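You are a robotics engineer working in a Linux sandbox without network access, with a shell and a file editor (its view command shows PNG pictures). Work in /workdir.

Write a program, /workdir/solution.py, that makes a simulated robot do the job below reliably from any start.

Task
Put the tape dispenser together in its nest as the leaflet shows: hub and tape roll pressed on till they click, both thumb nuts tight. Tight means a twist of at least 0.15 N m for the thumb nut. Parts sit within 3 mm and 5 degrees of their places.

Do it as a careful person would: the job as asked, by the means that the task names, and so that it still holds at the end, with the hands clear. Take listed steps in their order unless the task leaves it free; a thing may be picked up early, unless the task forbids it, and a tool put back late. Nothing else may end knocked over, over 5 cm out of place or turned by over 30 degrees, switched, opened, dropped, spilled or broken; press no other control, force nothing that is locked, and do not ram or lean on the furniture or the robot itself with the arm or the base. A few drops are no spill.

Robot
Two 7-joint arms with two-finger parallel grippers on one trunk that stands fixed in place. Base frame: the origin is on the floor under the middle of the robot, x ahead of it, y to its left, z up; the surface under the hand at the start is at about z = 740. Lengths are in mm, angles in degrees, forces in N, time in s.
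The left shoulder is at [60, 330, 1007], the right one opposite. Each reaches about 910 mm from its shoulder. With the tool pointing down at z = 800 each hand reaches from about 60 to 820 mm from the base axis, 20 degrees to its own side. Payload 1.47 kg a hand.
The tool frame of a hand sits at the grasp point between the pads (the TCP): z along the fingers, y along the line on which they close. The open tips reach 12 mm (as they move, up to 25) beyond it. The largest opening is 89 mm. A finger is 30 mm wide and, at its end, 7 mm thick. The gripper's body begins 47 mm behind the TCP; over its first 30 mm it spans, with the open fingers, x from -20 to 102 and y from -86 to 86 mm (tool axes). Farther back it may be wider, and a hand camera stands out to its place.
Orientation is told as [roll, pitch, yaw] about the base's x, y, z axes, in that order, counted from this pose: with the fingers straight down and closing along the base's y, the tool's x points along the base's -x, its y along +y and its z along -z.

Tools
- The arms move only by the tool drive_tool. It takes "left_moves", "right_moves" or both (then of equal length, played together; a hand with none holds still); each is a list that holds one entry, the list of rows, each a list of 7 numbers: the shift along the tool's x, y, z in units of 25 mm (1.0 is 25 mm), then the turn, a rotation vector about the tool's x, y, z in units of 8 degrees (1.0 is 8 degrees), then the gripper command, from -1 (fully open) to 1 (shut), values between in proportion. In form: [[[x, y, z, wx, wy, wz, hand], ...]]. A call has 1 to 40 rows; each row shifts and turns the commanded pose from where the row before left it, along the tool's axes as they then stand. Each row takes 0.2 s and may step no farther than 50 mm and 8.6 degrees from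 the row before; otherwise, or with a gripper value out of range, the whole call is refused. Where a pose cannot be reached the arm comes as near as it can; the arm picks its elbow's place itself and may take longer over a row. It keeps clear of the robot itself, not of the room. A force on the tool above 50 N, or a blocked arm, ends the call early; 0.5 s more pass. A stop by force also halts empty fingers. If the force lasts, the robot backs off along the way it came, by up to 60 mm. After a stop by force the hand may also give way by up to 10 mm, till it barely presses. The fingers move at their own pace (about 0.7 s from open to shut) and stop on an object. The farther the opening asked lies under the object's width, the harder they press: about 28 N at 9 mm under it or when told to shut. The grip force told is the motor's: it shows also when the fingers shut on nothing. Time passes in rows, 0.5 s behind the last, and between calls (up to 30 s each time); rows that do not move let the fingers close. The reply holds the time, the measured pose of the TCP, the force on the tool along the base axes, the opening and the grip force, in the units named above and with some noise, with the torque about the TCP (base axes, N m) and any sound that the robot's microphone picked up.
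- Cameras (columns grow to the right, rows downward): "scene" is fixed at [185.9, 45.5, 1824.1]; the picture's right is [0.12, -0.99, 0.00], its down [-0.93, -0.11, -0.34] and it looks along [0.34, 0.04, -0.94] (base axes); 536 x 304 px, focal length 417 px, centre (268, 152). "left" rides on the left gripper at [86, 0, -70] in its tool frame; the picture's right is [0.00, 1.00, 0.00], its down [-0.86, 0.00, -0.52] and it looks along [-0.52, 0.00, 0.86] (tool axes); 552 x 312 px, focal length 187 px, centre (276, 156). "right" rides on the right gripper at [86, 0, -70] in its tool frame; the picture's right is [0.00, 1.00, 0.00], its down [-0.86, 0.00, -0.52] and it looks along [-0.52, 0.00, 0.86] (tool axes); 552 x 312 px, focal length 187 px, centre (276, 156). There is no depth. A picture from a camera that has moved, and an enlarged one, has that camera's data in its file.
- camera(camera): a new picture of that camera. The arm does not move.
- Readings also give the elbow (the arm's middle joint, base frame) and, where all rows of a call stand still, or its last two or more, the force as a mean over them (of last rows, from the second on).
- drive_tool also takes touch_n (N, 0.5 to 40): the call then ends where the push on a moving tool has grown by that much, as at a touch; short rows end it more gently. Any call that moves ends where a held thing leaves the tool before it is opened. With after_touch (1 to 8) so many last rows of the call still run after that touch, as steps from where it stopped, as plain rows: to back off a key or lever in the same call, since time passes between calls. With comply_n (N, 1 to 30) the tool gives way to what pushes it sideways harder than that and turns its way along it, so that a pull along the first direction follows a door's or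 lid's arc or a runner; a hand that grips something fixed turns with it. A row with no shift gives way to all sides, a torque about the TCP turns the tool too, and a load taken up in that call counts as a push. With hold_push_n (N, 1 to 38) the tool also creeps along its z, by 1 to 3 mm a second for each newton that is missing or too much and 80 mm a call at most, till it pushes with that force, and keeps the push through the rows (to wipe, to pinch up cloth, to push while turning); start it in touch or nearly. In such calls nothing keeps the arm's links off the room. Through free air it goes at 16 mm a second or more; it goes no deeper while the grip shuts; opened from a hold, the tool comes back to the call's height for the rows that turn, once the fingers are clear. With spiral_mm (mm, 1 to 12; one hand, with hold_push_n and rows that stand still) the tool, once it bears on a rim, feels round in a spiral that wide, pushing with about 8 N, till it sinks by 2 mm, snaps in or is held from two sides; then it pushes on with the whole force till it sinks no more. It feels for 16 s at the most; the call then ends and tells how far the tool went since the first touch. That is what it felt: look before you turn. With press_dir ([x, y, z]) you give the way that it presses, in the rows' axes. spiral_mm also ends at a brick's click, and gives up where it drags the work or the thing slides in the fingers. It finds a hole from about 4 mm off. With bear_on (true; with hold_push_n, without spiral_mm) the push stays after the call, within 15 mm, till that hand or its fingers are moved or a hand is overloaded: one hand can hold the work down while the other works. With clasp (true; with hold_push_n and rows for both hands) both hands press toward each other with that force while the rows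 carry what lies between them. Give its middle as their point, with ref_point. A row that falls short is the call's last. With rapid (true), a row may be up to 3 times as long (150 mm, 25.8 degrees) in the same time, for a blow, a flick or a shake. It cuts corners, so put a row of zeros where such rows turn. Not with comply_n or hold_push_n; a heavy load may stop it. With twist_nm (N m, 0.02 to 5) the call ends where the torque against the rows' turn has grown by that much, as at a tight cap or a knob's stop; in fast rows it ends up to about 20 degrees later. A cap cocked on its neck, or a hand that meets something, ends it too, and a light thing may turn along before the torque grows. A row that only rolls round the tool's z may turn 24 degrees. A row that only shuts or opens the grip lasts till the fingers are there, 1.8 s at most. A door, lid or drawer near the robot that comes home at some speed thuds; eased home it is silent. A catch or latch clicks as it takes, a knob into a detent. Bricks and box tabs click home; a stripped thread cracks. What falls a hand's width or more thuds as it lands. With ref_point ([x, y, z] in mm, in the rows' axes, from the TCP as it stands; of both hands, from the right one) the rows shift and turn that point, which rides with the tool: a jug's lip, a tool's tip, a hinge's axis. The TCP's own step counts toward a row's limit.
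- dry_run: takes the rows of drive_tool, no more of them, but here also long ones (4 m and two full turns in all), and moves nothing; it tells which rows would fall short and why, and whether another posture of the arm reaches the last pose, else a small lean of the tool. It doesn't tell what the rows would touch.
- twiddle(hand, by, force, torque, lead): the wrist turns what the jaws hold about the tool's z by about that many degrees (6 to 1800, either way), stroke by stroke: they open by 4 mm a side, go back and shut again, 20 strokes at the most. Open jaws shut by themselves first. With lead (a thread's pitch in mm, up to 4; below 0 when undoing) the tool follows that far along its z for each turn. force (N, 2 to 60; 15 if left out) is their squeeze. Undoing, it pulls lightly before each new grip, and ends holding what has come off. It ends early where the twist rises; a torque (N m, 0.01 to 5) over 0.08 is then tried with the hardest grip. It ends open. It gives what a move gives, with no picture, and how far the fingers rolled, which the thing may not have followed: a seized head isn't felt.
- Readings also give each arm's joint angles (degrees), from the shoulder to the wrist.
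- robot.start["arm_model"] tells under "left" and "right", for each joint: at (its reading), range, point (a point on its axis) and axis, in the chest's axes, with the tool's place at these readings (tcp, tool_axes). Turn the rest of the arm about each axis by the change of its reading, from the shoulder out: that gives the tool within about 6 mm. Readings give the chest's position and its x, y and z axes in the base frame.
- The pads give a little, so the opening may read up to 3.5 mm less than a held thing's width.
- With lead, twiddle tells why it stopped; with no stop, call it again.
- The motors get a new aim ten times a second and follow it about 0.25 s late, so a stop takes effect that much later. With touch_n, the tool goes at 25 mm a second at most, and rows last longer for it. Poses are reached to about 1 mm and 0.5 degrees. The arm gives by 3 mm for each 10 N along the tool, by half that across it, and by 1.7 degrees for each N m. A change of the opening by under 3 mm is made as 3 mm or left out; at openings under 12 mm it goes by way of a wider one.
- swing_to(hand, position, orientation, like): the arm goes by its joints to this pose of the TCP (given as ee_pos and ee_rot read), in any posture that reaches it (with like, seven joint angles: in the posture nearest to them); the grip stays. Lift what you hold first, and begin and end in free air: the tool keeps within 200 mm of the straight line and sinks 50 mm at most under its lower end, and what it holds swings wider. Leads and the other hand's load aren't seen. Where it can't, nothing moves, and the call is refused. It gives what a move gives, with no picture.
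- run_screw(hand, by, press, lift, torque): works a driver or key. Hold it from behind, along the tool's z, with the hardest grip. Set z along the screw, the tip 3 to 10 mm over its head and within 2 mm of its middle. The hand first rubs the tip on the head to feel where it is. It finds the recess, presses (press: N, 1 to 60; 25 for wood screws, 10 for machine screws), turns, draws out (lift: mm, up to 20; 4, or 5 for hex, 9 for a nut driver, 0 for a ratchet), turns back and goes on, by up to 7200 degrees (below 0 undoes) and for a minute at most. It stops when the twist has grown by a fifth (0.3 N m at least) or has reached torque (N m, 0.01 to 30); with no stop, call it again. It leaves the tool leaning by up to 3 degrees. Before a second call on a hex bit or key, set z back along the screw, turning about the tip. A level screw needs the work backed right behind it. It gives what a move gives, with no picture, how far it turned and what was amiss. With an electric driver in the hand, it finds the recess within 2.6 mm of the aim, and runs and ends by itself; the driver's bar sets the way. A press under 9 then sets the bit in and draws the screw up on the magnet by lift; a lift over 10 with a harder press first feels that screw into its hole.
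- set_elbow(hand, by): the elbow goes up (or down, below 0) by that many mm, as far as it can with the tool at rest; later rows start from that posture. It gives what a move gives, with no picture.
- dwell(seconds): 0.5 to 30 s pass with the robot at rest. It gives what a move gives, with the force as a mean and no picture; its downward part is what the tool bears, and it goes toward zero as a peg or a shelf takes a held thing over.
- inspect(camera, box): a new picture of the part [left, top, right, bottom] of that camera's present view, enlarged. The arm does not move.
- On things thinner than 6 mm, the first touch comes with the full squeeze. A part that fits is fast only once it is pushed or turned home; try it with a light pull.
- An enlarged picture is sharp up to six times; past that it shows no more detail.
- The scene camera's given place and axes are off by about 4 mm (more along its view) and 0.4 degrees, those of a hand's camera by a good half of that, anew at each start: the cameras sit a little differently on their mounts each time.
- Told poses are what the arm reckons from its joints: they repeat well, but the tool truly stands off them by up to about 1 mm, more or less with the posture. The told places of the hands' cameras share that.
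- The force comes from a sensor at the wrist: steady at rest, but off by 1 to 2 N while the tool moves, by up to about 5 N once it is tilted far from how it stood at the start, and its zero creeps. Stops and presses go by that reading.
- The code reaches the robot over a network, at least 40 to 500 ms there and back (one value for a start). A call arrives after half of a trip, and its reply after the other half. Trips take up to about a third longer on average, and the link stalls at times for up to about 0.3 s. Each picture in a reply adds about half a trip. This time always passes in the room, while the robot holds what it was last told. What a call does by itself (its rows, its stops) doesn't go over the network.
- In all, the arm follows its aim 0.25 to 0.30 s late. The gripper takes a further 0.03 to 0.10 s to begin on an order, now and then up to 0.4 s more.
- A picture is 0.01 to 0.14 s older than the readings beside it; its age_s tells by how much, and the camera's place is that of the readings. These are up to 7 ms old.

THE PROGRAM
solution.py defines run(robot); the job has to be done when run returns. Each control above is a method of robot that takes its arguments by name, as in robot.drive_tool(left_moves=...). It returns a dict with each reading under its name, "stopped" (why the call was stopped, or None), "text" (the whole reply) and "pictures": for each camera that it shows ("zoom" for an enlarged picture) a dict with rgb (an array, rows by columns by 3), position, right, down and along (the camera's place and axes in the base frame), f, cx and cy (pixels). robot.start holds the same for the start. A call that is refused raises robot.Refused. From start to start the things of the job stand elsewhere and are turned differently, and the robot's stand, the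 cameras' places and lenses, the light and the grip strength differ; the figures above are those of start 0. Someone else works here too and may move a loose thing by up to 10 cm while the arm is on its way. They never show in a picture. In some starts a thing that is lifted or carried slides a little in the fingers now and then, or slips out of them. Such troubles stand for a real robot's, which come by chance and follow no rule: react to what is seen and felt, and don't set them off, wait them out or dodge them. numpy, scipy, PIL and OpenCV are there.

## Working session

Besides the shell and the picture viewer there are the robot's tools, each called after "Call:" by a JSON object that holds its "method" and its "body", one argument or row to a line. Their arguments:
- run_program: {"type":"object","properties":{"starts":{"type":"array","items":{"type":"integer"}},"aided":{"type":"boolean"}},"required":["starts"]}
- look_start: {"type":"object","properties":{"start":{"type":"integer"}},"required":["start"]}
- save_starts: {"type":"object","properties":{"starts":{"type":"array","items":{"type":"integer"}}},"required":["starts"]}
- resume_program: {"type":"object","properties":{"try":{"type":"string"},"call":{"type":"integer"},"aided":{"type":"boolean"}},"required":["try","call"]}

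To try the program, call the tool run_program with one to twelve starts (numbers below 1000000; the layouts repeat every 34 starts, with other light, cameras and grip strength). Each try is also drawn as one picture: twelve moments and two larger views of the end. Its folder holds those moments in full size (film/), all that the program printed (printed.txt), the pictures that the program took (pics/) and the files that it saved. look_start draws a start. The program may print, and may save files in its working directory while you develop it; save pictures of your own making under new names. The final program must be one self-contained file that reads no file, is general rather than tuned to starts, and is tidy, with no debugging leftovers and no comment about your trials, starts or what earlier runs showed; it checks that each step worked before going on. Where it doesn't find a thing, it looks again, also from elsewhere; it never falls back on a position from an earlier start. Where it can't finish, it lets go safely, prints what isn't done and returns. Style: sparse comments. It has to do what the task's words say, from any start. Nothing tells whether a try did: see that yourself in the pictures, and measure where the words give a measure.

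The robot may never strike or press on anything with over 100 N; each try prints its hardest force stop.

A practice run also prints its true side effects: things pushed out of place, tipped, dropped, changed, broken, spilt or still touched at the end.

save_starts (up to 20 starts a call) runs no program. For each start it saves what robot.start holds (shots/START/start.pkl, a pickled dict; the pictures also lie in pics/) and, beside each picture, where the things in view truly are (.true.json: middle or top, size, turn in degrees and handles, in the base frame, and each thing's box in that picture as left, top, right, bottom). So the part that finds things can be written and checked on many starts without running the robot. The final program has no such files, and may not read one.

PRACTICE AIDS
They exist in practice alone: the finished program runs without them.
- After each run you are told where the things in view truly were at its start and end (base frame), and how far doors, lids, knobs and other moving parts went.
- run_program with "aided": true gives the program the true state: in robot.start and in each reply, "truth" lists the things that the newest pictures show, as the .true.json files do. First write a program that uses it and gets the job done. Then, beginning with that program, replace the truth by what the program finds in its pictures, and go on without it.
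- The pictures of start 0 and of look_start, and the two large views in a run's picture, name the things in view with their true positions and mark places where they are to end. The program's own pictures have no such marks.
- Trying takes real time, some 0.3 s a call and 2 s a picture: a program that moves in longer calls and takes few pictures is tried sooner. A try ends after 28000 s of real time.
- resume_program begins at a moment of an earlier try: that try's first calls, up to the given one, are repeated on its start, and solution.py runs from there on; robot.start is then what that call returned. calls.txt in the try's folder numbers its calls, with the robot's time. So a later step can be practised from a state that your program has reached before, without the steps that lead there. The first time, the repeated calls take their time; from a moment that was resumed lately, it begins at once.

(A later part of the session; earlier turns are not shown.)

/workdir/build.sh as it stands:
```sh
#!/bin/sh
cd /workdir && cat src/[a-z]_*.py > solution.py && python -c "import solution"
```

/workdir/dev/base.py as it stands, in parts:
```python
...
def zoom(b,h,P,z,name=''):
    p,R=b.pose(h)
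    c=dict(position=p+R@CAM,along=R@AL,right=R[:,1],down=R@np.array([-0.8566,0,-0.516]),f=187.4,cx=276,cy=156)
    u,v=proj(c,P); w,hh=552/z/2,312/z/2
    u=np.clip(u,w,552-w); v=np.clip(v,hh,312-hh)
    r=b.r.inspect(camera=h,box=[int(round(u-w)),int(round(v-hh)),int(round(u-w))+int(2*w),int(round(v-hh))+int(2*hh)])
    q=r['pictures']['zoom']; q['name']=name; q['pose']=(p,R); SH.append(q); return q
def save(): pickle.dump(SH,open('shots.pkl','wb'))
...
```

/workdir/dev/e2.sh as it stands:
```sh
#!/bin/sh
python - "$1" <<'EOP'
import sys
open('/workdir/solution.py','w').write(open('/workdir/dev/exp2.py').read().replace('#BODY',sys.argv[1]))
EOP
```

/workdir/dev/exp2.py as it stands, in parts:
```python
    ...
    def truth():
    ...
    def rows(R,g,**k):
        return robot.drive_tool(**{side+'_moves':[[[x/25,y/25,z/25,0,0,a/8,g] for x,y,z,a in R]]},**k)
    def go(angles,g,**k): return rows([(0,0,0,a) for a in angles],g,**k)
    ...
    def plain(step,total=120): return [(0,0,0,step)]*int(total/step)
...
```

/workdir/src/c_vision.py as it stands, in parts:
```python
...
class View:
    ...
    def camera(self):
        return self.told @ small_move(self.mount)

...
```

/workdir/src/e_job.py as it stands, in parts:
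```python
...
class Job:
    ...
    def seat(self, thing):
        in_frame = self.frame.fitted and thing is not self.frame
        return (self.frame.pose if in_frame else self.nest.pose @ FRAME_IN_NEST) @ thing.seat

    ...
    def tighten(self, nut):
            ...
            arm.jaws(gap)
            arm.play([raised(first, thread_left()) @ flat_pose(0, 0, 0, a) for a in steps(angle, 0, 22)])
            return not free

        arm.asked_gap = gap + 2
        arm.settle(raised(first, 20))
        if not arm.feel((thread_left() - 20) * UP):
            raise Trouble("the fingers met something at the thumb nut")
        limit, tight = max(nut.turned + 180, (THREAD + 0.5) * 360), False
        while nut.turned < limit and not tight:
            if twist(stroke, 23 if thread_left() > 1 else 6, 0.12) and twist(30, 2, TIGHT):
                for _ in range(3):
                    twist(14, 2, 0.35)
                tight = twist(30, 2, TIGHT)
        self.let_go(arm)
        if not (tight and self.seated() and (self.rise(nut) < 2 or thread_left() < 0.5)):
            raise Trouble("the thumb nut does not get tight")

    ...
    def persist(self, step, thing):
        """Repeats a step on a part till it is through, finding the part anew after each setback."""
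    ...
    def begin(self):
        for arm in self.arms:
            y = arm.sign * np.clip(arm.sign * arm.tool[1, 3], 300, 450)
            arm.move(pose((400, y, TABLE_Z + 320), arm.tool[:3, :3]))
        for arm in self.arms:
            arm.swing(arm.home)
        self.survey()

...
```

View /workdir/dev/a.png

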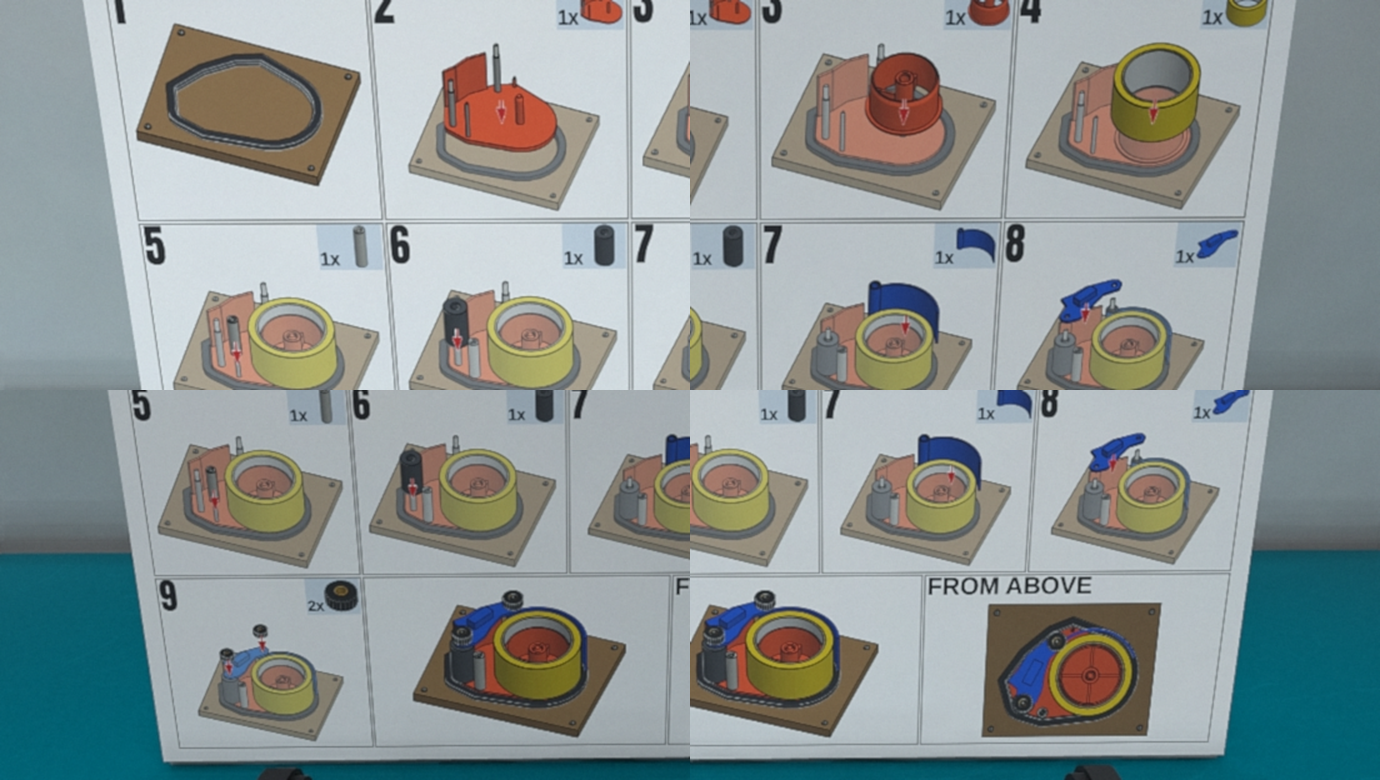

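```bash
cd /workdir && python - <<'EOF'
import glob,numpy as np
from PIL import Image
fs=sorted(glob.glob('/workdir/runs/058_start180/pics/*zoom.png'))[-9:]
w=sorted(glob.glob('/workdir/runs/058_start180/pics/*right.png'))[-1:]
im=[np.array(Image.open(f).convert('RGB')) for f in fs[-3:]+w]
Image.fromarray(np.vstack([np.hstack(im[:2]),np.hstack(im[2:])])).save('/workdir/dev/a.png')
EOF
cat > /tmp/body.txt <<'EOF'
def shot(): robot.inspect(camera=side,box=[230,170,322,222])
    go([0],OP); shot(); robot.camera(camera=side); go([0],1)
    for i in range(10):
        r=rows(plain(3),1); t=truth(); go([0],OP); go([-15]*8,OP); shot(); go([0],1); print(t, r[side+'_wrist_torque'][2], r.get('heard') or '',end=' | ')
EOF
dev/e2.sh "$(cat /tmp/body.txt)"
```

```text
(no output)
```

View /workdir/dev/a.png

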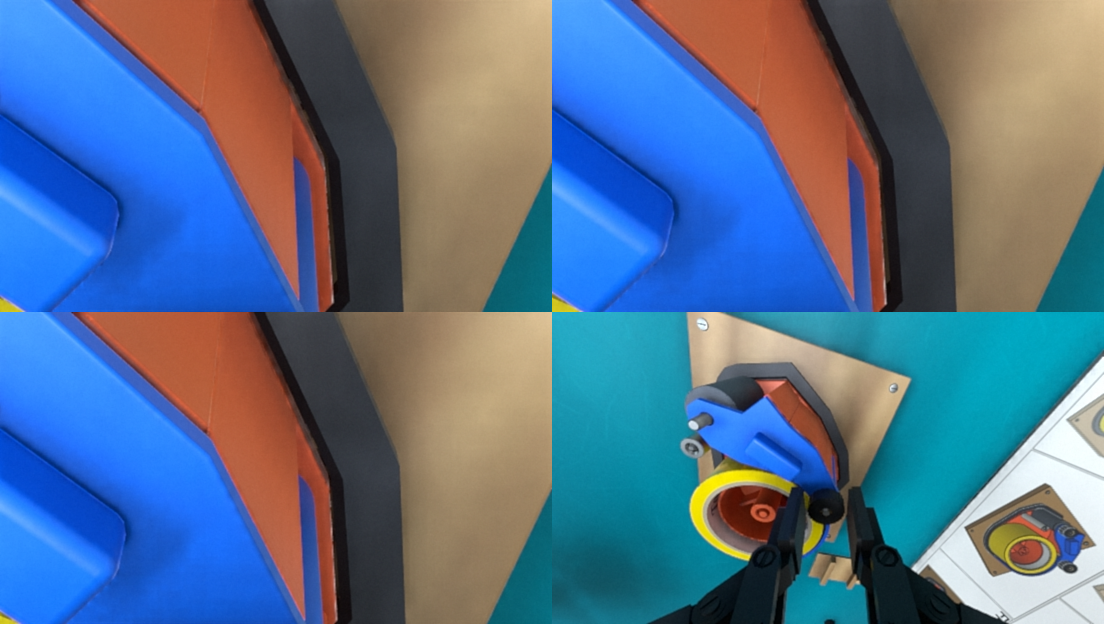

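Call:
{"method": "resume_program", "body": {
  "try": "058_start180",
  "call": 445,
  "aided": true
}}

```text
start 180: the program ran to its end; ended at 814 s after 68 calls; force stops 0; side effects: none; picture: runs/059_start180/film.png
truly, at the start (base frame, mm): dispenser frame middle [416.0, 262.0, 776.0], turned -143.0 degrees; guide sleeve middle [556.0, 239.0, 765.0], turned 126.0 degrees; rubber roller middle [731.0, 214.0, 765.0], turned -168.0 degrees; palm cover middle [726.0, 89.0, 765.0], turned 161.0 degrees; side plate middle [364.0, -199.0, 746.0], turned 56.0 degrees; roll hub middle [495.0, -119.0, 759.0], turned 26.0 degrees; spare tape roll middle [584.0, -340.0, 764.0], turned 0.0 degrees; thumb nut middle [748.0, -318.0, 746.0], turned 178.0 degrees; thumb nut middle [598.0, -257.0, 746.0], turned -106.0 degrees
truly, at the end (base frame, mm): dispenser frame middle [593.0, 41.0, 788.0], turned -91.0 degrees; guide sleeve middle [546.0, 69.0, 783.0], turned 111.0 degrees; rubber roller middle [558.0, 94.0, 783.0], turned 102.0 degrees; palm cover middle [626.0, 14.0, 783.0], turned -93.0 degrees; side plate middle [595.0, 81.0, 817.0], turned -91.0 degrees; roll hub middle [590.0, 15.0, 777.0], turned 39.0 degrees; spare tape roll middle [590.0, 15.0, 784.0], turned 29.0 degrees; thumb nut middle [748.0, -318.0, 746.0], turned 178.0 degrees; thumb nut middle [631.0, 57.0, 818.0], turned 79.0 degrees; plate rest middle [710.0, -130.0, 747.0], turned -90.0 degrees; dispenser leaflet middle [906.0, 19.0, 873.0], turned -90.0 degrees
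[(0,88),(4,17)]0 grip 28.0 104.0 [631.4  58.1 842.2]
5 0.3  | 9 0.32  | [(0,89),(4,17)]12 0.27  | [(0,88),(4,17)]13 0.24  | 15 0.19  | 17 0.08  | [(0,89),(4,17)]19 0.18  | 21 0.18  | [(0,88),(4,17)]23 0.2  | 25 0.24  | 25
```

```bash
cd /workdir && python - <<'EOF'
import glob,numpy as np
from PIL import Image
fs=sorted(glob.glob('/workdir/runs/059_start180/pics/*zoom.png'))[-11:]
im=[np.array(Image.open(fs[k]).convert('RGB')) for k in (0,1,2,10)]
a=np.vstack([np.hstack(im[:2]),np.hstack(im[2:])])/255.
Image.fromarray((a**0.55*255).astype('uint8')).save('/workdir/dev/a.png')
EOF
tail -2 runs/059_start180/calls.txt
cat > /tmp/body.txt <<'EOF'
o=[]
    for i in range(24):
        r=go([-1.5,-1.5],1); o.append('%s:%d'%(truth(),round(100*r[side+'_wrist_torque'][2])))
    print(*o)
EOF
dev/e2.sh "$(cat /tmp/body.txt)"; for i in 043 044 045 046 047; do echo "== $i"; cat runs/${i}_start180/printed.txt | cut -c1-700; done
```

```text
512 814.0 s drive_tool
513 814.1 s camera
== 043
{'name': 'thumb nut', 'centre': [632.0, 58.0, 819.0], 'size': [23.0, 23.0, 12.0], 'yaw': -116.0, 'tilt': 0, 'foot_top_z': [813.0, 825.0]}
Traceback (most recent call last):
  File "solution.py", line 16, in run
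    y0=r['right_ee_rot'][2]
       ~^^^^^^^^^^^^^^^^
KeyError: 'right_ee_rot'
== 044
{'name': 'thumb nut', 'centre': [632.0, 58.0, 819.0], 'size': [23.0, 23.0, 12.0], 'yaw': -116.0, 'tilt': 0, 'foot_top_z': [813.0, 825.0]}
shut -74.1 0.02 22.4  (-116.0, 819.0) [-90.0, -93.0, -90.0]
27.6
t -91.9 0.12 22.4  (-134.0, 819.0) [-90.0, -94.0, -90.0]
s -93.7 0.15 22.4  (-136.0, 819.0) [-91.0, -94.0, -91.0]
s -95.9 0.11 22.4  (-138.0, 819.0) [-91.0, -94.0, -91.0]
s -97.9 0.13 22.4  (-140.0, 819.0) [-91.0, -94.0, -91.0]
s -99.6 0.13 22.4  (-141.0, 819.0) [-91.0, -94.0, -91.0]
s -101.7 0.11 22.4  (-143.0, 819.0) [-91.0, -94.0, -91.0]
s -103.7 0.12 22.4  (-145.0, 819.0) [-91.0, -94.0, -91.0]
s -105.7 0.09 22.4  (-147.0, 819.0) [-91.0, -94.0, -91.0]
s -107.9 0.11 22.4  (-150.0, 819.0) [-91.0, -94.0, -91.0]
s -109.6 0.13 22.4  (-151.0, 819.0) [-91.0, -94.0, -91.0]
s -111.7 0.16 22.4  (-153.0, 819.0) [-91.0, -94.0, -91.0]
s -113.8 0.12 22.4  (-156.0, 819.0) [-91.0, -94.0, -91.0]
s -115.9 0.11 22.4  (-157.0, 819.0) [-91.0, -94.0, -91.0]
s -117.8 0.11 22.4  (-159.0, 819.0) [-91.0, -94.0, -91.0]
s -119.8 0.14 22.4  (-161.0, 819.0) [-91.0, -94.0, -91.0]
open -119.9 0.01 26.4  (-161.0, 819.0) [-91.0, -94.0, -91.0]
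shut -73.9 0.04 22.9  (-161.0, 819.0) [-91.0, -94.0, -91.0]
.35 -87.5 0.11 22.4  (-166.0, 819.0) [-91.0, -94.0, -91.0]
open -87.8 0.0 26.4  (-166.0, 819.0) [-91.0, -94.0, -91.0]
shut -74.3 0.01 22.9  (-166.0, 819.0) [-91.0, -94.0, -91.0]
.35 -87.9 0.12 22.9  (-171.0, 819.0) [-91.0, -94.0, -91.0]
open -88.0 0.01 26.8  (-171.0, 819.0) [-91.0, -94.0, -91.0]
shut -74.0 0.04 22.9  (-171.0, 819.0) [-91.0, -94.0, -91.0]
.35 -87.8 0.17 22.9  (179.0, 819.0) [-91.0, -94.0, -91.0]
open -88.0 0.0 26.8  (179.0, 819.0) [-91.0, -94.0, -91.0]
shut -74.2 0.01 22.4  (179.0, 819.0) [-91.0, -94.0, -91.0]
.18 -74.9 -0.05 22.0 ! (-180.0, 819.0) [-90.0, -93.0, -90.0]
open -74.9 0.01 26.4  (-180.0, 819.0) [-90.0, -93.0, -90.0]
shut -73.9 0.02 22.4  (180.0, 819.0) [-90.0, -93.0, -90.0]
.22 -75.6 0.01 22.4 ! (180.0, 819.0) [-89.0, -93.0, -89.0]
open -75.6 0.01 26.4  (180.0, 819.0) [-90.0, -93.0, -89.0]
shut -73.8 0.01 22.4  (180.0, 819.0) [-90.0, -93.0, -89.0]
.26 -77.0 -0.03 22.4 ! (179.0, 819.0) [-90.0, -93.0, -90.0]
open -77.0 0.0 26.4  (179.0, 819.0) [-90.0, -93.0, -90.0]
shut -73.6 0.01 22.4  (179.0, 819.0) [-90.0, -93.0, -90.0]
.30 -80.4 -0.01 22.4 ! (176.0, 819.0) [-91.0, -94.0, -91.0]
open -80.4 0.01 26.4  (176.0, 819.0) [-91.0, -94.0, -91.0]
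shut -73.8 0.0 22.9  (176.0, 819.0) [-91.0, -94.0, -91.0]
u -71.7 -0.08 22.9  (178.0, 819.0) [-89.0, -93.0, -89.0]
u -70.0 -0.15 22.9  (180.0, 819.0) [-89.0, -93.0, -89.0]
u -68.0 -0.14 22.9  (-179.0, 819.0) [-89.0, -93.0, -89.0]
u -65.9 -0.13 22.9  (-177.0, 819.0) [-89.0, -93.0, -89.0]
u -64.1 -0.12 22.9  (-175.0, 819.0) [-89.0, -93.0, -89.0]
u -62.1 -0.09 22.9  (-173.0, 819.0) [-89.0, -93.0, -89.0]
u -59.9 -0.1 22.9  (-171.0, 819.0) [-89.0, -93.0, -89.0]
u -58.0 -0.13 22.9  (-169.0, 819.0) [-89.0, -93.0, -89.0]
u -55.9 -0.1 22.9  (-167.0, 819.0) [-89.0, -93.0, -89.0]
u -53.9 -0.12 22.9  (-165.0, 819.0) [-89.0, -93.0, -89.0]
== 045
{'name': 'thumb nut', 'centre': [632.0, 58.0, 819.0], 'size': [23.0, 23.0, 12.0], 'yaw': -116.0, 'tilt': 0, 'foot_top_z': [813.0, 825.0]}
shut -74.1 0.01 22.4   (-116.0, 819.0) [-90.0, -93.0, -90.0]
s -83.5 0.11 22.4   (-125.0, 819.0) [-91.0, -94.0, -91.0]
s -93.7 0.12 22.4   (-135.0, 819.0) [-91.0, -94.0, -91.0]
s -103.8 0.12 22.4   (-146.0, 819.0) [-91.0, -94.0, -91.0]
s -113.6 0.12 22.4   (-155.0, 819.0) [-91.0, -94.0, -91.0]
s -123.6 0.18 22.4   (-165.0, 819.0) [-91.0, -94.0, -91.0]
s -133.7 0.14 22.4   (-174.0, 819.0) [-91.0, -94.0, -91.0]
s -143.4 0.21 22.9   (179.0, 819.0) [-91.0, -94.0, -91.0]
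s -153.5 0.15 22.9   (176.0, 819.0) [-91.0, -94.0, -91.0]
s -163.7 0.13 22.9   (175.0, 819.0) [-91.0, -94.0, -91.0]
s -173.7 0.19 22.4   (173.0, 819.0) [-91.0, -94.0, -91.0]
s 176.4 0.22 22.9   (169.0, 819.0) [-91.0, -94.0, -91.0]
s 166.3 0.17 22.9   (165.0, 819.0) [-91.0, -94.0, -91.0]
dwell [0.03, -0.07, 0.11] None
shut -73.7 0.04 22.9   (165.0, 819.0) [-91.0, -94.0, -91.0]
s -83.7 0.14 22.9   (163.0, 819.0) [-91.0, -94.0, -91.0]
s -93.7 0.17 22.0   (161.0, 819.0) [-91.0, -94.0, -91.0]
s -103.7 0.23 22.9   (157.0, 819.0) [-91.0, -94.0, -91.0]
s -113.6 0.19 22.9   (154.0, 819.0) [-91.0, -94.0, -91.0]
s -123.6 0.17 22.9   (152.0, 819.0) [-91.0, -94.0, -91.0]
s -133.8 0.19 22.0   (151.0, 819.0) [-91.0, -94.0, -91.0]
s -143.7 0.23 22.9   (147.0, 819.0) [-91.0, -94.0, -91.0]
s -153.7 0.2 22.9   (145.0, 819.0) [-91.0, -94.0, -91.0]
s -163.7 0.16 22.9   (144.0, 819.0) [-91.0, -94.0, -91.0]
s -173.4 0.22 22.4   (143.0, 819.0) [-91.0, -94.0, -91.0]
s 176.5 0.27 22.9   (139.0, 819.0) [-91.0, -94.0, -91.0]
s 166.3 0.19 22.9   (137.0, 819.0) [-91.0, -94.0, -91.0]
dwell [-0.04, -0.08, 0.14] None
shut -74.0 0.02 22.9   (137.0, 819.0) [-91.0, -94.0, -91.0]
s -83.9 0.12 22.4   (137.0, 819.0) [-91.0, -94.0, -91.0]
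s -93.5 0.25 22.4   (135.0, 819.0) [-91.0, -94.0, -91.0]
s -103.7 0.21 22.9   (133.0, 819.0) [-91.0, -94.0, -91.0]
s -113.8 0.18 22.9   (131.0, 819.0) [-91.0, -94.0, -91.0]
s -123.6 0.21 22.4   (131.0, 819.0) [-91.0, -94.0, -91.0]
s -133.8 0.26 22.9   (129.0, 819.0) [-91.0, -94.0, -91.0]
s -143.9 0.21 22.9   (127.0, 819.0) [-91.0, -94.0, -91.0]
s -153.9 0.11 22.4   (127.0, 819.0) [-91.0, -94.0, -91.0]
s -163.6 0.27 22.4   (125.0, 819.0) [-91.0, -94.0, -91.0]
s -173.5 0.24 22.9   (123.0, 819.0) [-91.0, -94.0, -91.0]
s 176.2 0.19 22.9   (122.0, 819.0) [-91.0, -94.0, -91.0]
s 166.6 0.22 22.0   (122.0, 819.0) [-91.0, -94.0, -91.0]
dwell [-0.04, -0.05, 0.22] None
shut -74.5 0.03 22.4   (122.0, 819.0) [-91.0, -94.0, -91.0]
== 046
grip 27.8 -107.0
8:2 16:4 24:3 26:24 26:16 26:20 26:30 [0.9, 1.7, -0.6]
26:23 26:18 26:41 26:29 26:20 26:25 26:34 [-0.3, 0.5, -0.6]
26:23 26:19 26:39 26:28 26:19 26:24 26:35 [-0.3, 0.8, -0.7]
26:22 26:17 26:38 26:29 26:20 26:25 26:33 [-0.5, 0.7, -0.8]
26:21 26:20 26:39 26:30 26:19 26:25 26:34 [-0.2, 0.4, -0.7]
26:20 26:19 26:34 26:26 26:19 26:24 26:35 [-0.1, 0.5, -0.9]
26:22 26:18 26:35 26:28 26:19 26:25 26:34 [-0.1, 0.5, -0.8]
undo 24:-14 17:-17 9:-1 1:0 -7:1 -15:-2 -23:1 -31:-2 -39:0 -47:-1 -55:2 -63:-1 -71:-1 -79:-1 -87:0 -95:-2 -104:-1 -111:0 -119:0 -128:0 -135:0 -143:1 -151:0 -159:-1 -167:-2 -175:1 -183:0 -191:1
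== 047
grip 27.7 21.0
80.0 0.03
88:1 96:3 104:4 112:4 120:3 127:6 135:6 143:13 151:9 159:11 167:14 175:15 181:14 188:14 196:8 [-0.1, -0.3, -0.6]
203:17 209:22 212:19 215:18 216:13 217:17 221:20 225:14 227:18 228:16 229:18 232:23 234:26 236:9 238:11 [0.0, -0.4, -0.7]
239:21 241:23 247:0 254:11 261:10 270:6 278:9 285:8 293:20 300:8 309:9 316:8 324:10 326:27 326:18 [-1.4, -1.0, -0.6]
326:31 326:33 326:24 326:-3 326:32 326:25 326:14 326:3 326:38 326:25 326:17 326:21 326:36 326:28 326:23 [-2.9, -0.8, -0.6]
326:32 326:31 326:25 326:21 326:45 326:38 327:30 327:32 328:56 331:71 331:65 330:59 331:75 336:118 341:96 [-12.5, -9.3, 7.0]
331:22 332:43 332:41 331:31 331:39 331:44 331:38 331:30 331:58 334:78 335:97 341:141 347:180 354:225 357:42 [-3.8, -4.2, 4.4]
undo 330:-8 323:-6 317:-2 313:-12 308:-12 301:-14 294:-10 286:-6 278:-7 270:-9 262:-2 255:-4 247:-5 239:-7 232:-8 246:-3 238:-6 231:-9 224:-8 217:-8 209:-9 202:-6 194:-7 186:-8 178:-8 170:-10 162:-9 154:-7 146:-9 138:-8
```

View /workdir/dev/a.png

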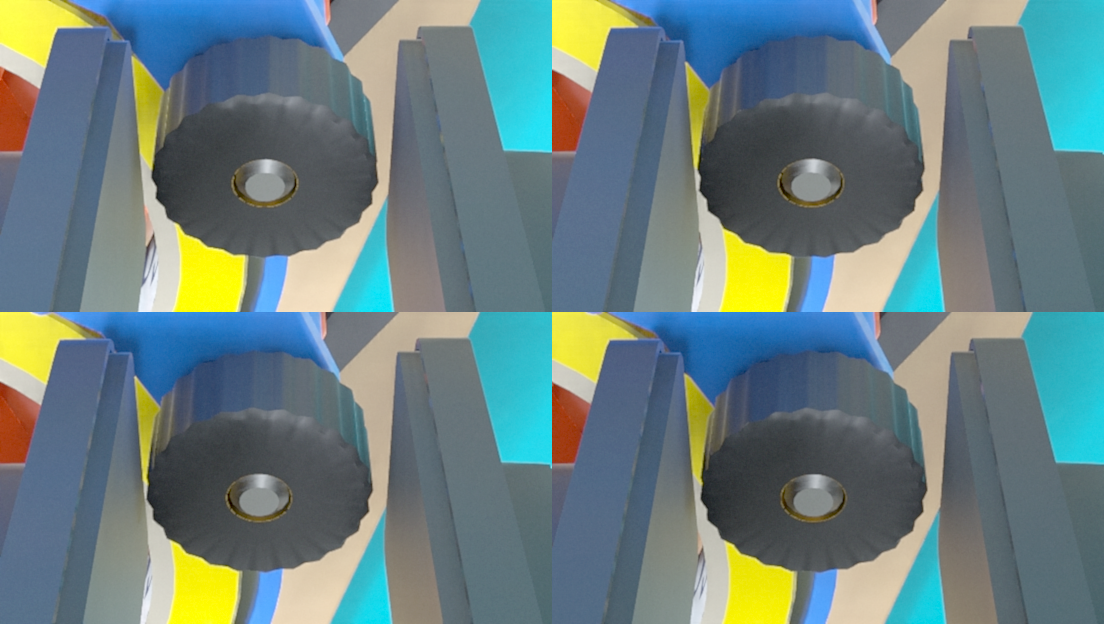

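Call:
{"method": "resume_program", "body": {
  "try": "059_start180",
  "call": 512,
  "aided": true
}}

```text
start 180: the program ran to its end; ended at 845 s after 52 calls; force stops 0; side effects: none; picture: runs/060_start180/film.png
truly, at the start (base frame, mm): dispenser frame middle [416.0, 262.0, 776.0], turned -143.0 degrees; guide sleeve middle [556.0, 239.0, 765.0], turned 126.0 degrees; rubber roller middle [731.0, 214.0, 765.0], turned -168.0 degrees; palm cover middle [726.0, 89.0, 765.0], turned 161.0 degrees; side plate middle [364.0, -199.0, 746.0], turned 56.0 degrees; roll hub middle [495.0, -119.0, 759.0], turned 26.0 degrees; spare tape roll middle [584.0, -340.0, 764.0], turned 0.0 degrees; thumb nut middle [748.0, -318.0, 746.0], turned 178.0 degrees; thumb nut middle [598.0, -257.0, 746.0], turned -106.0 degrees
truly, at the end (base frame, mm): dispenser frame middle [593.0, 41.0, 788.0], turned -89.0 degrees; guide sleeve middle [545.0, 68.0, 783.0], turned 112.0 degrees; rubber roller middle [556.0, 93.0, 783.0], turned 103.0 degrees; palm cover middle [626.0, 15.0, 783.0], turned -92.0 degrees; side plate middle [594.0, 80.0, 818.0], turned -90.0 degrees; roll hub middle [590.0, 15.0, 777.0], turned 41.0 degrees; spare tape roll middle [590.0, 15.0, 784.0], turned 30.0 degrees; thumb nut middle [748.0, -318.0, 746.0], turned 178.0 degrees; thumb nut middle [631.0, 58.0, 818.0], turned 99.0 degrees; plate rest middle [710.0, -130.0, 747.0], turned -90.0 degrees; dispenser leaflet middle [906.0, 19.0, 873.0], turned -90.0 degrees
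[(0,88),(4,17)]0 grip 28.0 79.0 [631.4  58.1 841.6]
[(0,89),(4,17)]-3:-21 -4:-18 -4:-18 [(0,88),(4,17)]-5:-15 -6:-16 -6:-10 -6:-15 -7:-17 -8:-23 -9:-27 -10:-24 [(0,89),(4,17)]-11:-22 [(0,89),(4,18)]-12:-22 -13:-16 -13:-21 -14:-18 -15:-16 -15:-15 -16:-12 -16:-9 [(0,89),(5,18)]-16:-17 -17:-26 -18:-22 -20:-33
[(0,88),(5,18)]-20
```

```bash
cd /workdir && cat dev/tw.py; for r in runs/042_* runs/048_*; do echo -n "$r: "; grep -E "^# (stroke|plan thumb nut)" $r/log.txt | awk '/plan/{printf " |%s ", $6; next} $5=="False"{printf "%d ", $3}'; echo; done; grep -E "^# (stroke|TRUE)" runs/048_start180/log.txt | cut -c1-90 | head -52 | awk '/TRUE/{t=$3" "$4" "$5" "$6$7; next} {print $3,$4,$5,"=>",t}'
```

```text
import re,glob,sys
for f in sorted(glob.glob('/workdir/runs/%s*/log.txt'%sys.argv[1])):
    L=open(f).read().splitlines(); cur=[]; tq=lim=''
    for i,l in enumerate(L):
        m=re.search(r'twist_nm=(\d\.\d+)',l)
        if m: tq=re.findall(r'\[([^\]]*)\]',l)[3].split(',')[2]; lim=m.group(1)[2:]
        if l.startswith('# stroke'):
            s=l.split(); last=float(s[2])
            if last>1950: cur.append('%s:%.0f%s(%d)'%(lim,float(s[3]) if lim!='12' else last,'' if s[4]=='True' else '!',round(100*float(tq))))
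        if l.startswith('# TRUE') and cur: cur[-1]+='=%.0f'%float(l.split()[3])
        if l.startswith(('# seated','# TROUBLE','# plan')) and cur:
            print(f.split('/')[-2],' '.join(cur), l[:40] if 'TROUBLE' in l else ''); cur=[]
runs/042_start173:  |right 1574 2161 2163 2175 2186 2198 2200  |left 2155 2171 2212 
runs/042_start174:  |right 2176 2178 2184 2189 2194 2195  |right 2155 2163 2206 
runs/042_start175:  |right 1868 2180 2183 2192 2201 2209 2212  |right 2166 2168 2209 
runs/042_start176:  |right 2175 2175 2192 2206  |right 1811 2159 2164 2208 
runs/042_start177:  |left 1798 2159 2160 2168 2175 2183 2185  |right 2142 2151 2193 
runs/042_start178:  |right 2188 2190 2230  |right 2130 2161 2172 2214 
runs/042_start179:  |left 2176 2178 2219  |left 2158 2166 2207 
runs/042_start180:  |right 2166 2171 2212  |right 2152 2181 2223 
runs/042_start181:  |left 2191 2192 2232  |left 2141 2159 2200 
runs/042_start182:  |right 1926 2170 2171 2211  |right 2052 2146 2173 2215 
runs/042_start183:  |right 1800 2169 2171 2210  |right 1912 2146 2157 2198 
runs/042_start184:  |left 1872 2175 2178 2217  |left 2147 2169 2211 
runs/048_start180:  |right 1812 2257 2260 2359 2359  |right 1839 2021 2053 2069 2178 
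143.99 143.99 True => 155.00 205.00 824.00 [818.00830.00]
287.68 143.69 True => 11.00 144.00 824.00 [818.00830.00]
431.57 143.89 True => -133.00 144.00 824.00 [818.00830.00]
575.26 143.69 True => 83.00 144.00 823.00 [817.00829.00]
719.26 143.99 True => -61.00 144.00 823.00 [817.00829.00]
862.85 143.59 True => 155.00 144.00 822.00 [816.00828.00]
1006.54 143.69 True => 11.00 144.00 822.00 [816.00828.00]
1150.23 143.69 True => -133.00 144.00 822.00 [816.00828.00]
1293.92 143.69 True => 83.00 144.00 821.00 [815.00827.00]
1437.61 143.69 True => -61.00 144.00 821.00 [815.00827.00]
1581.30 143.69 True => 155.00 144.00 820.00 [814.00826.00]
1724.89 143.59 True => 11.00 144.00 820.00 [814.00826.00]
1812.99 88.09 False => -77.00 88.00 820.00 [814.00826.00]
1842.98 29.99 True => -107.00 30.00 820.00 [814.00826.00]
1987.07 144.09 True => 108.00 145.00 819.00 [813.00825.00]
2130.86 143.79 True => -35.00 143.00 819.00 [813.00825.00]
2257.05 126.19 False => -160.00 125.00 819.00 [813.00825.00]
2260.94 3.89 False => -164.00 4.00 819.00 [813.00825.00]
2274.63 13.69 True => -177.00 13.00 819.00 [812.00825.00]
2288.02 13.39 True => 170.00 13.00 818.00 [812.00825.00]
2301.42 13.39 True => 168.00 2.00 818.00 [812.00825.00]
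2314.91 13.49 True => 166.00 2.00 818.00 [812.00825.00]
2328.70 13.79 True => 163.00 3.00 818.00 [812.00825.00]
2342.39 13.69 True => 159.00 4.00 818.00 [812.00825.00]
2355.88 13.49 True => 152.00 7.00 818.00 [812.00825.00]
2359.27 3.39 False => 151.00 1.00 818.00 [812.00825.00]
```

```bash
cd /workdir && ./build.sh && cat > dev/tail_noplate.py <<'EOF'

def _run(robot):
    job = Job(robot); job.begin()
    job.seated = lambda: True
    play = Arm.play; st = {}
    def play2(self, poses, **k):
        if 'twist_nm' in k and 'y' not in st:
            t = robot.camera(camera=self.side).get('truth') or []
            n = min((x for x in t if x['name'] == 'thumb nut'), key=lambda x: np.hypot(*(x['centre'][:2] - self.tool[:2, 3])))
            st.update(y=n['yaw'], s=0, z=None); print('yaw0', n['yaw'], end=' ')
        r = play(self, poses, **k)
        if 'twist_nm' in k:
            t = robot.camera(camera=self.side).get('truth') or []
            n = min((x for x in t if x['name'] == 'thumb nut'), key=lambda x: np.hypot(*(x['centre'][:2] - self.tool[:2, 3])))
            d = (st['y'] - n['yaw'] + 90) % 360 - 90; st['s'] += d; st['y'] = n['yaw']
            if n['centre'][2] != st['z'] or not r: print('%d-%d:%d%s' % (st['s'] - d, st['s'], n['centre'][2] - 800, '' if r else '!'), end=' ')
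            st['z'] = n['centre'][2]
        return r
    Arm.play = play2
    global THREAD
    for thing in job.parts[1:]:
        if thing.pose is not None: job.persist(job.clear_away, thing)
    job.persist(job.install, job.frame)
    for t in job.parts[-2:]:
        THREAD = 7
        st.clear(); job.persist(job.install, t); print('yaw1', st['y'])
EOF
cat dev/tail_noplate.py >> solution.py
```

```text
(no output)
```

Call:
{"method": "run_program", "body": {
  "starts": [180,174,176,178],
  "aided": true
}}

```text
start 180: the program ran to its end; ended at 477 s after 347 calls; force stops 0; side effects: none; picture: runs/061_start180/film.png
truly, at the start (base frame, mm): dispenser frame middle [416.0, 262.0, 776.0], turned -143.0 degrees; guide sleeve middle [556.0, 239.0, 765.0], turned 126.0 degrees; rubber roller middle [731.0, 214.0, 765.0], turned -168.0 degrees; palm cover middle [726.0, 89.0, 765.0], turned 161.0 degrees; side plate middle [364.0, -199.0, 746.0], turned 56.0 degrees; roll hub middle [495.0, -119.0, 759.0], turned 26.0 degrees; spare tape roll middle [584.0, -340.0, 764.0], turned 0.0 degrees; thumb nut middle [748.0, -318.0, 746.0], turned 178.0 degrees; thumb nut middle [598.0, -257.0, 746.0], turned -106.0 degrees
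truly, at the end (base frame, mm): dispenser frame middle [594.0, 41.0, 788.0], turned -90.0 degrees; guide sleeve middle [556.0, 239.0, 765.0], turned 126.0 degrees; rubber roller middle [731.0, 214.0, 765.0], turned -168.0 degrees; palm cover middle [726.0, 89.0, 765.0], turned 161.0 degrees; side plate middle [364.0, -199.0, 746.0], turned 56.0 degrees; roll hub middle [495.0, -119.0, 759.0], turned 26.0 degrees; spare tape roll middle [584.0, -340.0, 764.0], turned 0.0 degrees; thumb nut middle [557.0, 93.0, 818.0], turned -137.0 degrees; thumb nut middle [631.0, 58.0, 819.0], turned -136.0 degrees; plate rest middle [710.0, -130.0, 747.0], turned -90.0 degrees; dispenser leaflet middle [906.0, 19.0, 873.0], turned -90.0 degrees
yaw0 -137.0 0-144:24 289-433:23 577-721:22 1009-1154:21 1297-1441:20 1729-1873:19 2017-2155:18! 2155-2159:19! 2159-2161:18 2161-2160:18! 2160-2160:18! 2160-2160:18! yaw1 -137.0
yaw0 -136.0 0-144:24 432-576:23 720-863:22 1152-1296:21 1440-1584:20 1871-2015:19 2015-2156:19! 2156-2160:19! 2161-2159:19! yaw1 -135.0

start 174: the program ran to its end; ended at 452 s after 348 calls; force stops 0; side effects: none; picture: runs/061_start174/film.png
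truly, at the start (base frame, mm): dispenser frame middle [642.0, 376.0, 776.0], turned -178.0 degrees; guide sleeve middle [508.0, 119.0, 765.0], turned -9.0 degrees; rubber roller middle [459.0, 166.0, 765.0], turned 176.0 degrees; palm cover middle [587.0, 254.0, 765.0], turned -156.0 degrees; side plate middle [681.0, -420.0, 746.0], turned -120.0 degrees; roll hub middle [417.0, -13.0, 759.0], turned 27.0 degrees; spare tape roll middle [410.0, -265.0, 764.0], turned 159.0 degrees; thumb nut middle [616.0, -275.0, 746.0], turned -68.0 degrees; thumb nut middle [745.0, -355.0, 746.0], turned -29.0 degrees; plate rest middle [710.0, -130.0, 747.0], turned -90.0 degrees; dispenser leaflet middle [887.0, -27.0, 873.0], turned -94.0 degrees
truly, at the end (base frame, mm): dispenser frame middle [593.0, 41.0, 788.0], turned -90.0 degrees; guide sleeve middle [508.0, 119.0, 765.0], turned -9.0 degrees; rubber roller middle [459.0, 166.0, 765.0], turned 176.0 degrees; palm cover middle [587.0, 254.0, 765.0], turned -156.0 degrees; side plate middle [681.0, -420.0, 746.0], turned -120.0 degrees; roll hub middle [417.0, -13.0, 759.0], turned 27.0 degrees; spare tape roll middle [410.0, -265.0, 764.0], turned 159.0 degrees; thumb nut middle [557.0, 93.0, 818.0], turned -23.0 degrees; thumb nut middle [631.0, 58.0, 819.0], turned 1.0 degrees; plate rest middle [710.0, -130.0, 747.0], turned -90.0 degrees; dispenser leaflet middle [887.0, -27.0, 873.0], turned -94.0 degrees
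yaw0 -23.0 0-144:24 288-432:23 576-720:22 1008-1152:21 1297-1441:20 1729-1873:19 2017-2149:18! 2149-2155:19! 2155-2160:18! 2160-2161:18! 2161-2161:18! 2161-2160:18! yaw1 -23.0
yaw0 1.0 0-144:24 433-577:23 720-864:22 1153-1297:21 1728-1873:20 1873-2017:19 2017-2148:19! 2148-2155:19! 2155-2160:19! 2160-2160:19! 2160-2160:19! 2160-2159:19! yaw1 2.0

start 176: the program ran to its end; ended at 560 s after 389 calls; force stops 0; side effects: none; picture: runs/061_start176/film.png
truly, at the start (base frame, mm): dispenser frame middle [536.0, 366.0, 776.0], turned -23.0 degrees; guide sleeve middle [740.0, 43.0, 765.0], turned 64.0 degrees; rubber roller middle [450.0, -9.0, 765.0], turned 177.0 degrees; palm cover middle [709.0, 183.0, 765.0], turned -125.0 degrees; side plate middle [776.0, -253.0, 752.0], turned 41.0 degrees; roll hub middle [341.0, -30.0, 759.0], turned 150.0 degrees; spare tape roll middle [576.0, -303.0, 764.0], turned -28.0 degrees; thumb nut middle [342.0, -218.0, 746.0], turned 39.0 degrees; thumb nut middle [748.0, -264.0, 746.0], turned -109.0 degrees; plate rest middle [710.0, -130.0, 747.0], turned -90.0 degrees
truly, at the end (base frame, mm): dispenser frame middle [593.0, 41.0, 788.0], turned -90.0 degrees; guide sleeve middle [740.0, 43.0, 765.0], turned 64.0 degrees; rubber roller middle [450.0, -9.0, 765.0], turned 177.0 degrees; palm cover middle [709.0, 183.0, 765.0], turned -125.0 degrees; side plate middle [419.0, 79.0, 746.0], turned 0.0 degrees; roll hub middle [341.0, -30.0, 759.0], turned 150.0 degrees; spare tape roll middle [576.0, -303.0, 764.0], turned -28.0 degrees; thumb nut middle [557.0, 93.0, 818.0], turned 40.0 degrees; thumb nut middle [631.0, 58.0, 819.0], turned -78.0 degrees; plate rest middle [710.0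, -130.0, 747.0], turned -90.0 degrees; dispenser leaflet middle [911.0, 74.0, 873.0], turned -89.0 degrees
yaw0 39.0 0-144:24 287-432:23 576-720:22 1008-1152:21 1296-1440:20 1728-1872:19 2016-2152:19! 2152-2157:19! 2157-2160:18! 2160-2159:18! 2159-2159:18! 2159-2160:18! yaw1 39.0
yaw0 -78.0 0-144:24 431-575:23 719-864:22 1152-1296:21 1440-1584:20 1872-2016:19 2016-2151:19! 2151-2155:19! 2161-2159:19! yaw1 -77.0

start 178: the program ran to its end; ended at 541 s after 348 calls; force stops 0; side effects: none; picture: runs/061_start178/film.png
truly, at the start (base frame, mm): dispenser frame middle [655.0, 170.0, 776.0], turned -179.0 degrees; guide sleeve middle [461.0, 24.0, 765.0], turned -127.0 degrees; rubber roller middle [641.0, 292.0, 765.0], turned 177.0 degrees; palm cover middle [496.0, 124.0, 765.0], turned 178.0 degrees; side plate middle [497.0, -67.0, 753.0], turned 46.0 degrees; roll hub middle [578.0, -251.0, 759.0], turned 177.0 degrees; spare tape roll middle [453.0, -327.0, 764.0], turned 108.0 degrees; thumb nut middle [443.0, -200.0, 746.0], turned -159.0 degrees; thumb nut middle [815.0, -326.0, 746.0], turned -27.0 degrees; plate rest middle [710.0, -230.0, 747.0], turned -90.0 degrees
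truly, at the end (base frame, mm): dispenser frame middle [594.0, -59.0, 788.0], turned -90.0 degrees; guide sleeve middle [461.0, 24.0, 765.0], turned -127.0 degrees; rubber roller middle [641.0, 292.0, 765.0], turned 177.0 degrees; palm cover middle [496.0, 124.0, 765.0], turned 178.0 degrees; side plate middle [497.0, -67.0, 753.0], turned 46.0 degrees; roll hub middle [578.0, -251.0, 759.0], turned 177.0 degrees; spare tape roll middle [453.0, -327.0, 764.0], turned 108.0 degrees; thumb nut middle [631.0, -42.0, 819.0], turned -145.0 degrees; thumb nut middle [558.0, -7.0, 818.0], turned 2.0 degrees; plate rest middle [710.0, -230.0, 747.0], turned -90.0 degrees; dispenser leaflet middle [896.0, 31.0, 873.0], turned -87.0 degrees
yaw0 2.0 0-144:24 288-432:23 721-865:22 1009-1153:21 1441-1586:20 1730-1874:19 2017-2146:18! 2146-2155:18! 2155-2161:19 2161-2161:18! 2161-2160:18! 2160-2160:18! yaw1 2.0
yaw0 -144.0 0-144:24 432-576:23 721-865:22 1153-1297:21 1442-1586:20 1873-2017:19 2017-2156:19! 2156-2159:19! 2161-2160:19! yaw1 -144.0
```

```bash
cd /workdir && grep -E "^# (stroke|TRUE)|twist_nm" runs/048_start180/log.txt | python -c "
import sys,re
s=0;n=0
for l in sys.stdin:
    if 'twist_nm' in l: tq=re.findall(r'\[([^\]]*)\]',l)[3].split(',')[2]
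    elif 'TRUE' in l: t=l.split()
    else:
        k=l.split()
        if abs(float(k[2])-float(k[3]))<1: s=float(k[3]); n+=1
        else: s+=float(t[3])
        if n==2 and s>1700: print(k[2],k[3],k[4],tq,'true',round(s),t[4],''.join(t[7:]).replace('.00',''))
"; grep -n "^43[0-9] \|^44[0-5] \|# stroke 2[01]" runs/042_start180/log.txt | cut -c1-170 | head -24
```

```text
1740.41 60.23 True 0.01 true 1739 819.00 [[8163[807824]]]
1800.55 60.13 True 0.06 true 1799 819.00 [[8162[807824]]]
1839.98 39.43 False -0.06 true 1838 819.00 [[8152[807824]]]
1869.82 29.83 True 0.05 true 1868 819.00 [[8165[806826]]]
1929.45 59.63 True 0.06 true 1928 819.00 [[8165[805826]]]
1989.19 59.73 True 0.05 true 1988 819.00 [[8155[805826]]]
2021.82 32.63 False -0.04 true 2021 819.00 [[8155[805826]]]
2051.36 29.53 True 0.07 true 2051 819.00 [[8155[805826]]]
2053.79 2.43 False -0.04 true 2054 819.00 [[8155[805826]]]
2069.23 15.43 False 0.0 true 2070 819.00 [[8155[805826]]]
2082.76 13.53 True 0.09 true 2079 819.00 [[8155[805826]]]
2096.40 13.63 True 0.1 true 2093 819.00 [[8155[805826]]]
2110.03 13.63 True 0.12 true 2107 819.00 [[8155[805826]]]
2123.57 13.53 True 0.11 true 2111 819.00 [[8155[805826]]]
2137.10 13.53 True 0.15 true 2115 818.00 [[8155[805826]]]
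2150.73 13.63 True 0.15 true 2129 818.00 [[8155[805826]]]
2164.27 13.53 True 0.13 true 2136 818.00 [[8155[805826]]]
2177.80 13.53 True 0.11 true 2140 818.00 [[8154[805826]]]
2178.14 0.33 False -0.02 true 2139 818.00 [[8154[805826]]]
584:# stroke 2014.28 63.12 True [-0.30 -0.20 -0.10] 22.90 
585:430 drive_tool right_moves=1 -> t=606.5 [557.7,93.8,838.8] [0.0,0.1,137.8] [-0.5,0.1,-0.6] [-0.03,-0.09,0.01] 26.8 [32.1,44.3,12.3,75.1,-9.9,61.6,87.9] | 
586:431 drive_tool right_moves=4 -> t=608.0 [557.6,93.4,839.4] [0.1,-0.1,-159.0] [-0.1,0.6,-0.1] [-0.08,-0.03,0.01] 26.8 [25.0,45.9,23.0,74.7,-18.4,63.1,29.0] | 
587:432 drive_tool right_moves=1 -> t=609.1 [557.9,93.5,838.9] [0.1,-0.1,-159.0] [-0.2,0.5,-0.5] [-0.04,-0.05,0.02] 22.9 [25.1,46.0,22.9,74.5,-18.4,63.2,29.0] | 
588:433 drive_tool right_moves=12 twist_nm=0.12 -> t=612.1 [557.9,93.3,838.7] [0.1,-0.2,137.8] [-0.1,0.5,-0.7] [-0.06,-0.04,0.01] 22.9 [31.9,44.3,12.4,75.0,-9.6,61.8,87.6
589:# stroke 2077.40 63.12 True [0.00 -0.10 -0.60] 22.90 
590:434 drive_tool right_moves=1 -> t=613.4 [557.9,93.2,838.7] [0.1,-0.2,137.8] [-0.4,0.2,-0.5] [-0.05,-0.06,0.01] 26.8 [31.9,44.3,12.4,75.0,-9.6,61.8,87.6] | 
591:435 drive_tool right_moves=4 -> t=614.8 [557.0,93.8,839.5] [0.1,0.2,-159.0] [-0.4,0.3,-0.6] [-0.04,-0.06,0.01] 26.8 [25.0,45.6,23.0,75.2,-18.5,62.6,29.2] | 
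592:436 drive_tool right_moves=1 -> t=615.8 [557.2,93.5,839.6] [0.1,0.2,-159.1] [-0.1,0.3,-0.5] [-0.05,-0.05,0.01] 22.9 [25.0,45.6,22.9,75.2,-18.4,62.6,29.2] | 
593:437 drive_tool right_moves=12 twist_nm=0.12 -> t=618.9 [557.3,93.9,839.4] [0.0,0.2,138.0] [-0.3,0.7,-0.5] [-0.06,-0.07,0.02] 22.9 [31.8,44.2,12.7,75.1,-10.2,61.8,87.8
594:# stroke 2140.32 62.92 True [0.10 0.40 0.10] 22.90 
595:438 drive_tool right_moves=1 -> t=620.0 [557.3,93.9,839.4] [0.0,0.2,138.0] [-0.4,0.3,-0.4] [-0.05,-0.07,0.02] 26.8 [31.8,44.2,12.7,75.1,-10.2,61.8,87.8] | 
596:439 drive_tool right_moves=4 -> t=621.4 [557.6,93.1,838.6] [0.1,0.3,-159.1] [-0.4,0.3,-0.6] [-0.05,-0.07,0.0] 26.8 [24.7,45.7,23.3,75.4,-18.9,62.4,29.4] | 
597:440 drive_tool right_moves=1 -> t=622.4 [557.4,93.2,838.5] [0.1,0.3,-159.1] [-0.4,0.4,-0.6] [-0.04,-0.06,0.02] 22.9 [24.8,45.7,23.2,75.4,-18.8,62.4,29.5] | 
598:441 drive_tool right_moves=12 twist_nm=0.12 -> t=624.5 [556.7,93.7,838.4] [0.1,0.2,174.5] [-1.8,0.5,-0.7] [-0.04,-0.06,-0.03] 22.9 [28.3,44.8,18.0,75.4,-14.5,61.9,53.
599:# stroke 2166.74 26.42 False [-1.40 0.20 -0.10] 22.90 
600:442 drive_tool right_moves=1 -> t=625.7 [558.0,93.0,838.5] [0.1,0.2,174.5] [-0.4,0.3,-0.6] [-0.05,-0.07,0.01] 26.8 [28.2,44.9,18.0,75.2,-14.5,62.0,53.6] | 
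601:443 drive_tool right_moves=3 -> t=627.0 [557.8,93.5,841.1] [0.1,0.3,-158.7] [-0.5,0.2,-0.6] [-0.04,-0.08,0.0] 26.8 [25.3,45.5,22.5,75.1,-18.1,62.7,28.7] | 
602:444 drive_tool right_moves=1 -> t=628.0 [558.4,93.9,841.8] [0.1,0.3,-158.8] [-0.7,0.3,-0.7] [-0.05,-0.06,0.02] 22.9 [25.3,45.5,22.5,74.9,-18.0,62.7,28.7] | 
603:445 drive_tool right_moves=16 twist_nm=0.18 -> t=629.6 [558.3,94.0,841.7] [0.0,0.3,-163.8] [-1.7,-0.2,-0.5] [-0.05,-0.05,-0.08] 22.9 [26.0,45.3,21.5,74.9,-17.2,62.6,3
604:# stroke 2171.46 4.72 False [-1.20 -0.40 0.10] 22.90 
609:# stroke 2185.07 13.62 True [-0.20 -0.30 0.50] 22.40 
614:# stroke 2198.59 13.52 True [-0.10 -0.30 0.30] 22.40 
752:# stroke 2016.43 144.05 True [0.00 -0.70 -0.30] 22.90 
```

```bash
cd /workdir && ./build.sh && cat > dev/tail_true.py <<'EOF'

def _run(robot):
    job = Job(robot)
    play = Arm.play; st = {}
    def seen(arm):
        t = robot.camera(camera=arm.side).get('truth') or []
        n = min((x for x in t if x['name'] == 'thumb nut'), key=lambda x: np.hypot(*(x['centre'][:2] - arm.tool[:2, 3])))
        return n, [x['tilt'] for x in t if x['name'] == 'side plate']
    def play2(self, poses, **k):
        if 'twist_nm' in k and 'y' not in st:
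            st.update(y=seen(self)[0]['yaw'], s=0)
        r = play(self, poses, **k)
        if 'twist_nm' in k and st['nut'].turned > 1950:
            n, pl = seen(self)
            guess = st['s'] or st['nut'].turned
            st['s'] = guess + (st['y'] - n['yaw'] - guess + 90) % 360 - 90
            print('%d:%s%s' % (st['s'], pl[0] if pl else '', '' if r else '!'), end=' ')
        return r
    Arm.play = play2
    tighten = job.tighten
    def tighten2(nut):
        st.clear(); st['nut'] = nut; print('\nA' if nut.seat[1, 3] < 0 else '\nB', end=' '); tighten(nut)
    job.tighten = tighten2
    if SWAP(robot): job.parts[-2:] = job.parts[:-3:-1]
    try: job.do()
    except Lost as e: print(e)
EOF
cat dev/tail_true.py >> solution.py; echo 'SWAP = lambda robot: int(robot.start["left_ee_pos"][0]) % 2' >> solution.py
sed -i 's/twist(14, 2, 0.35)/twist(45, 2, 0.6)/; s/(THREAD + 0.5) \* 360/(THREAD + 2) * 360/' solution.py
```

```text
(no output)
```

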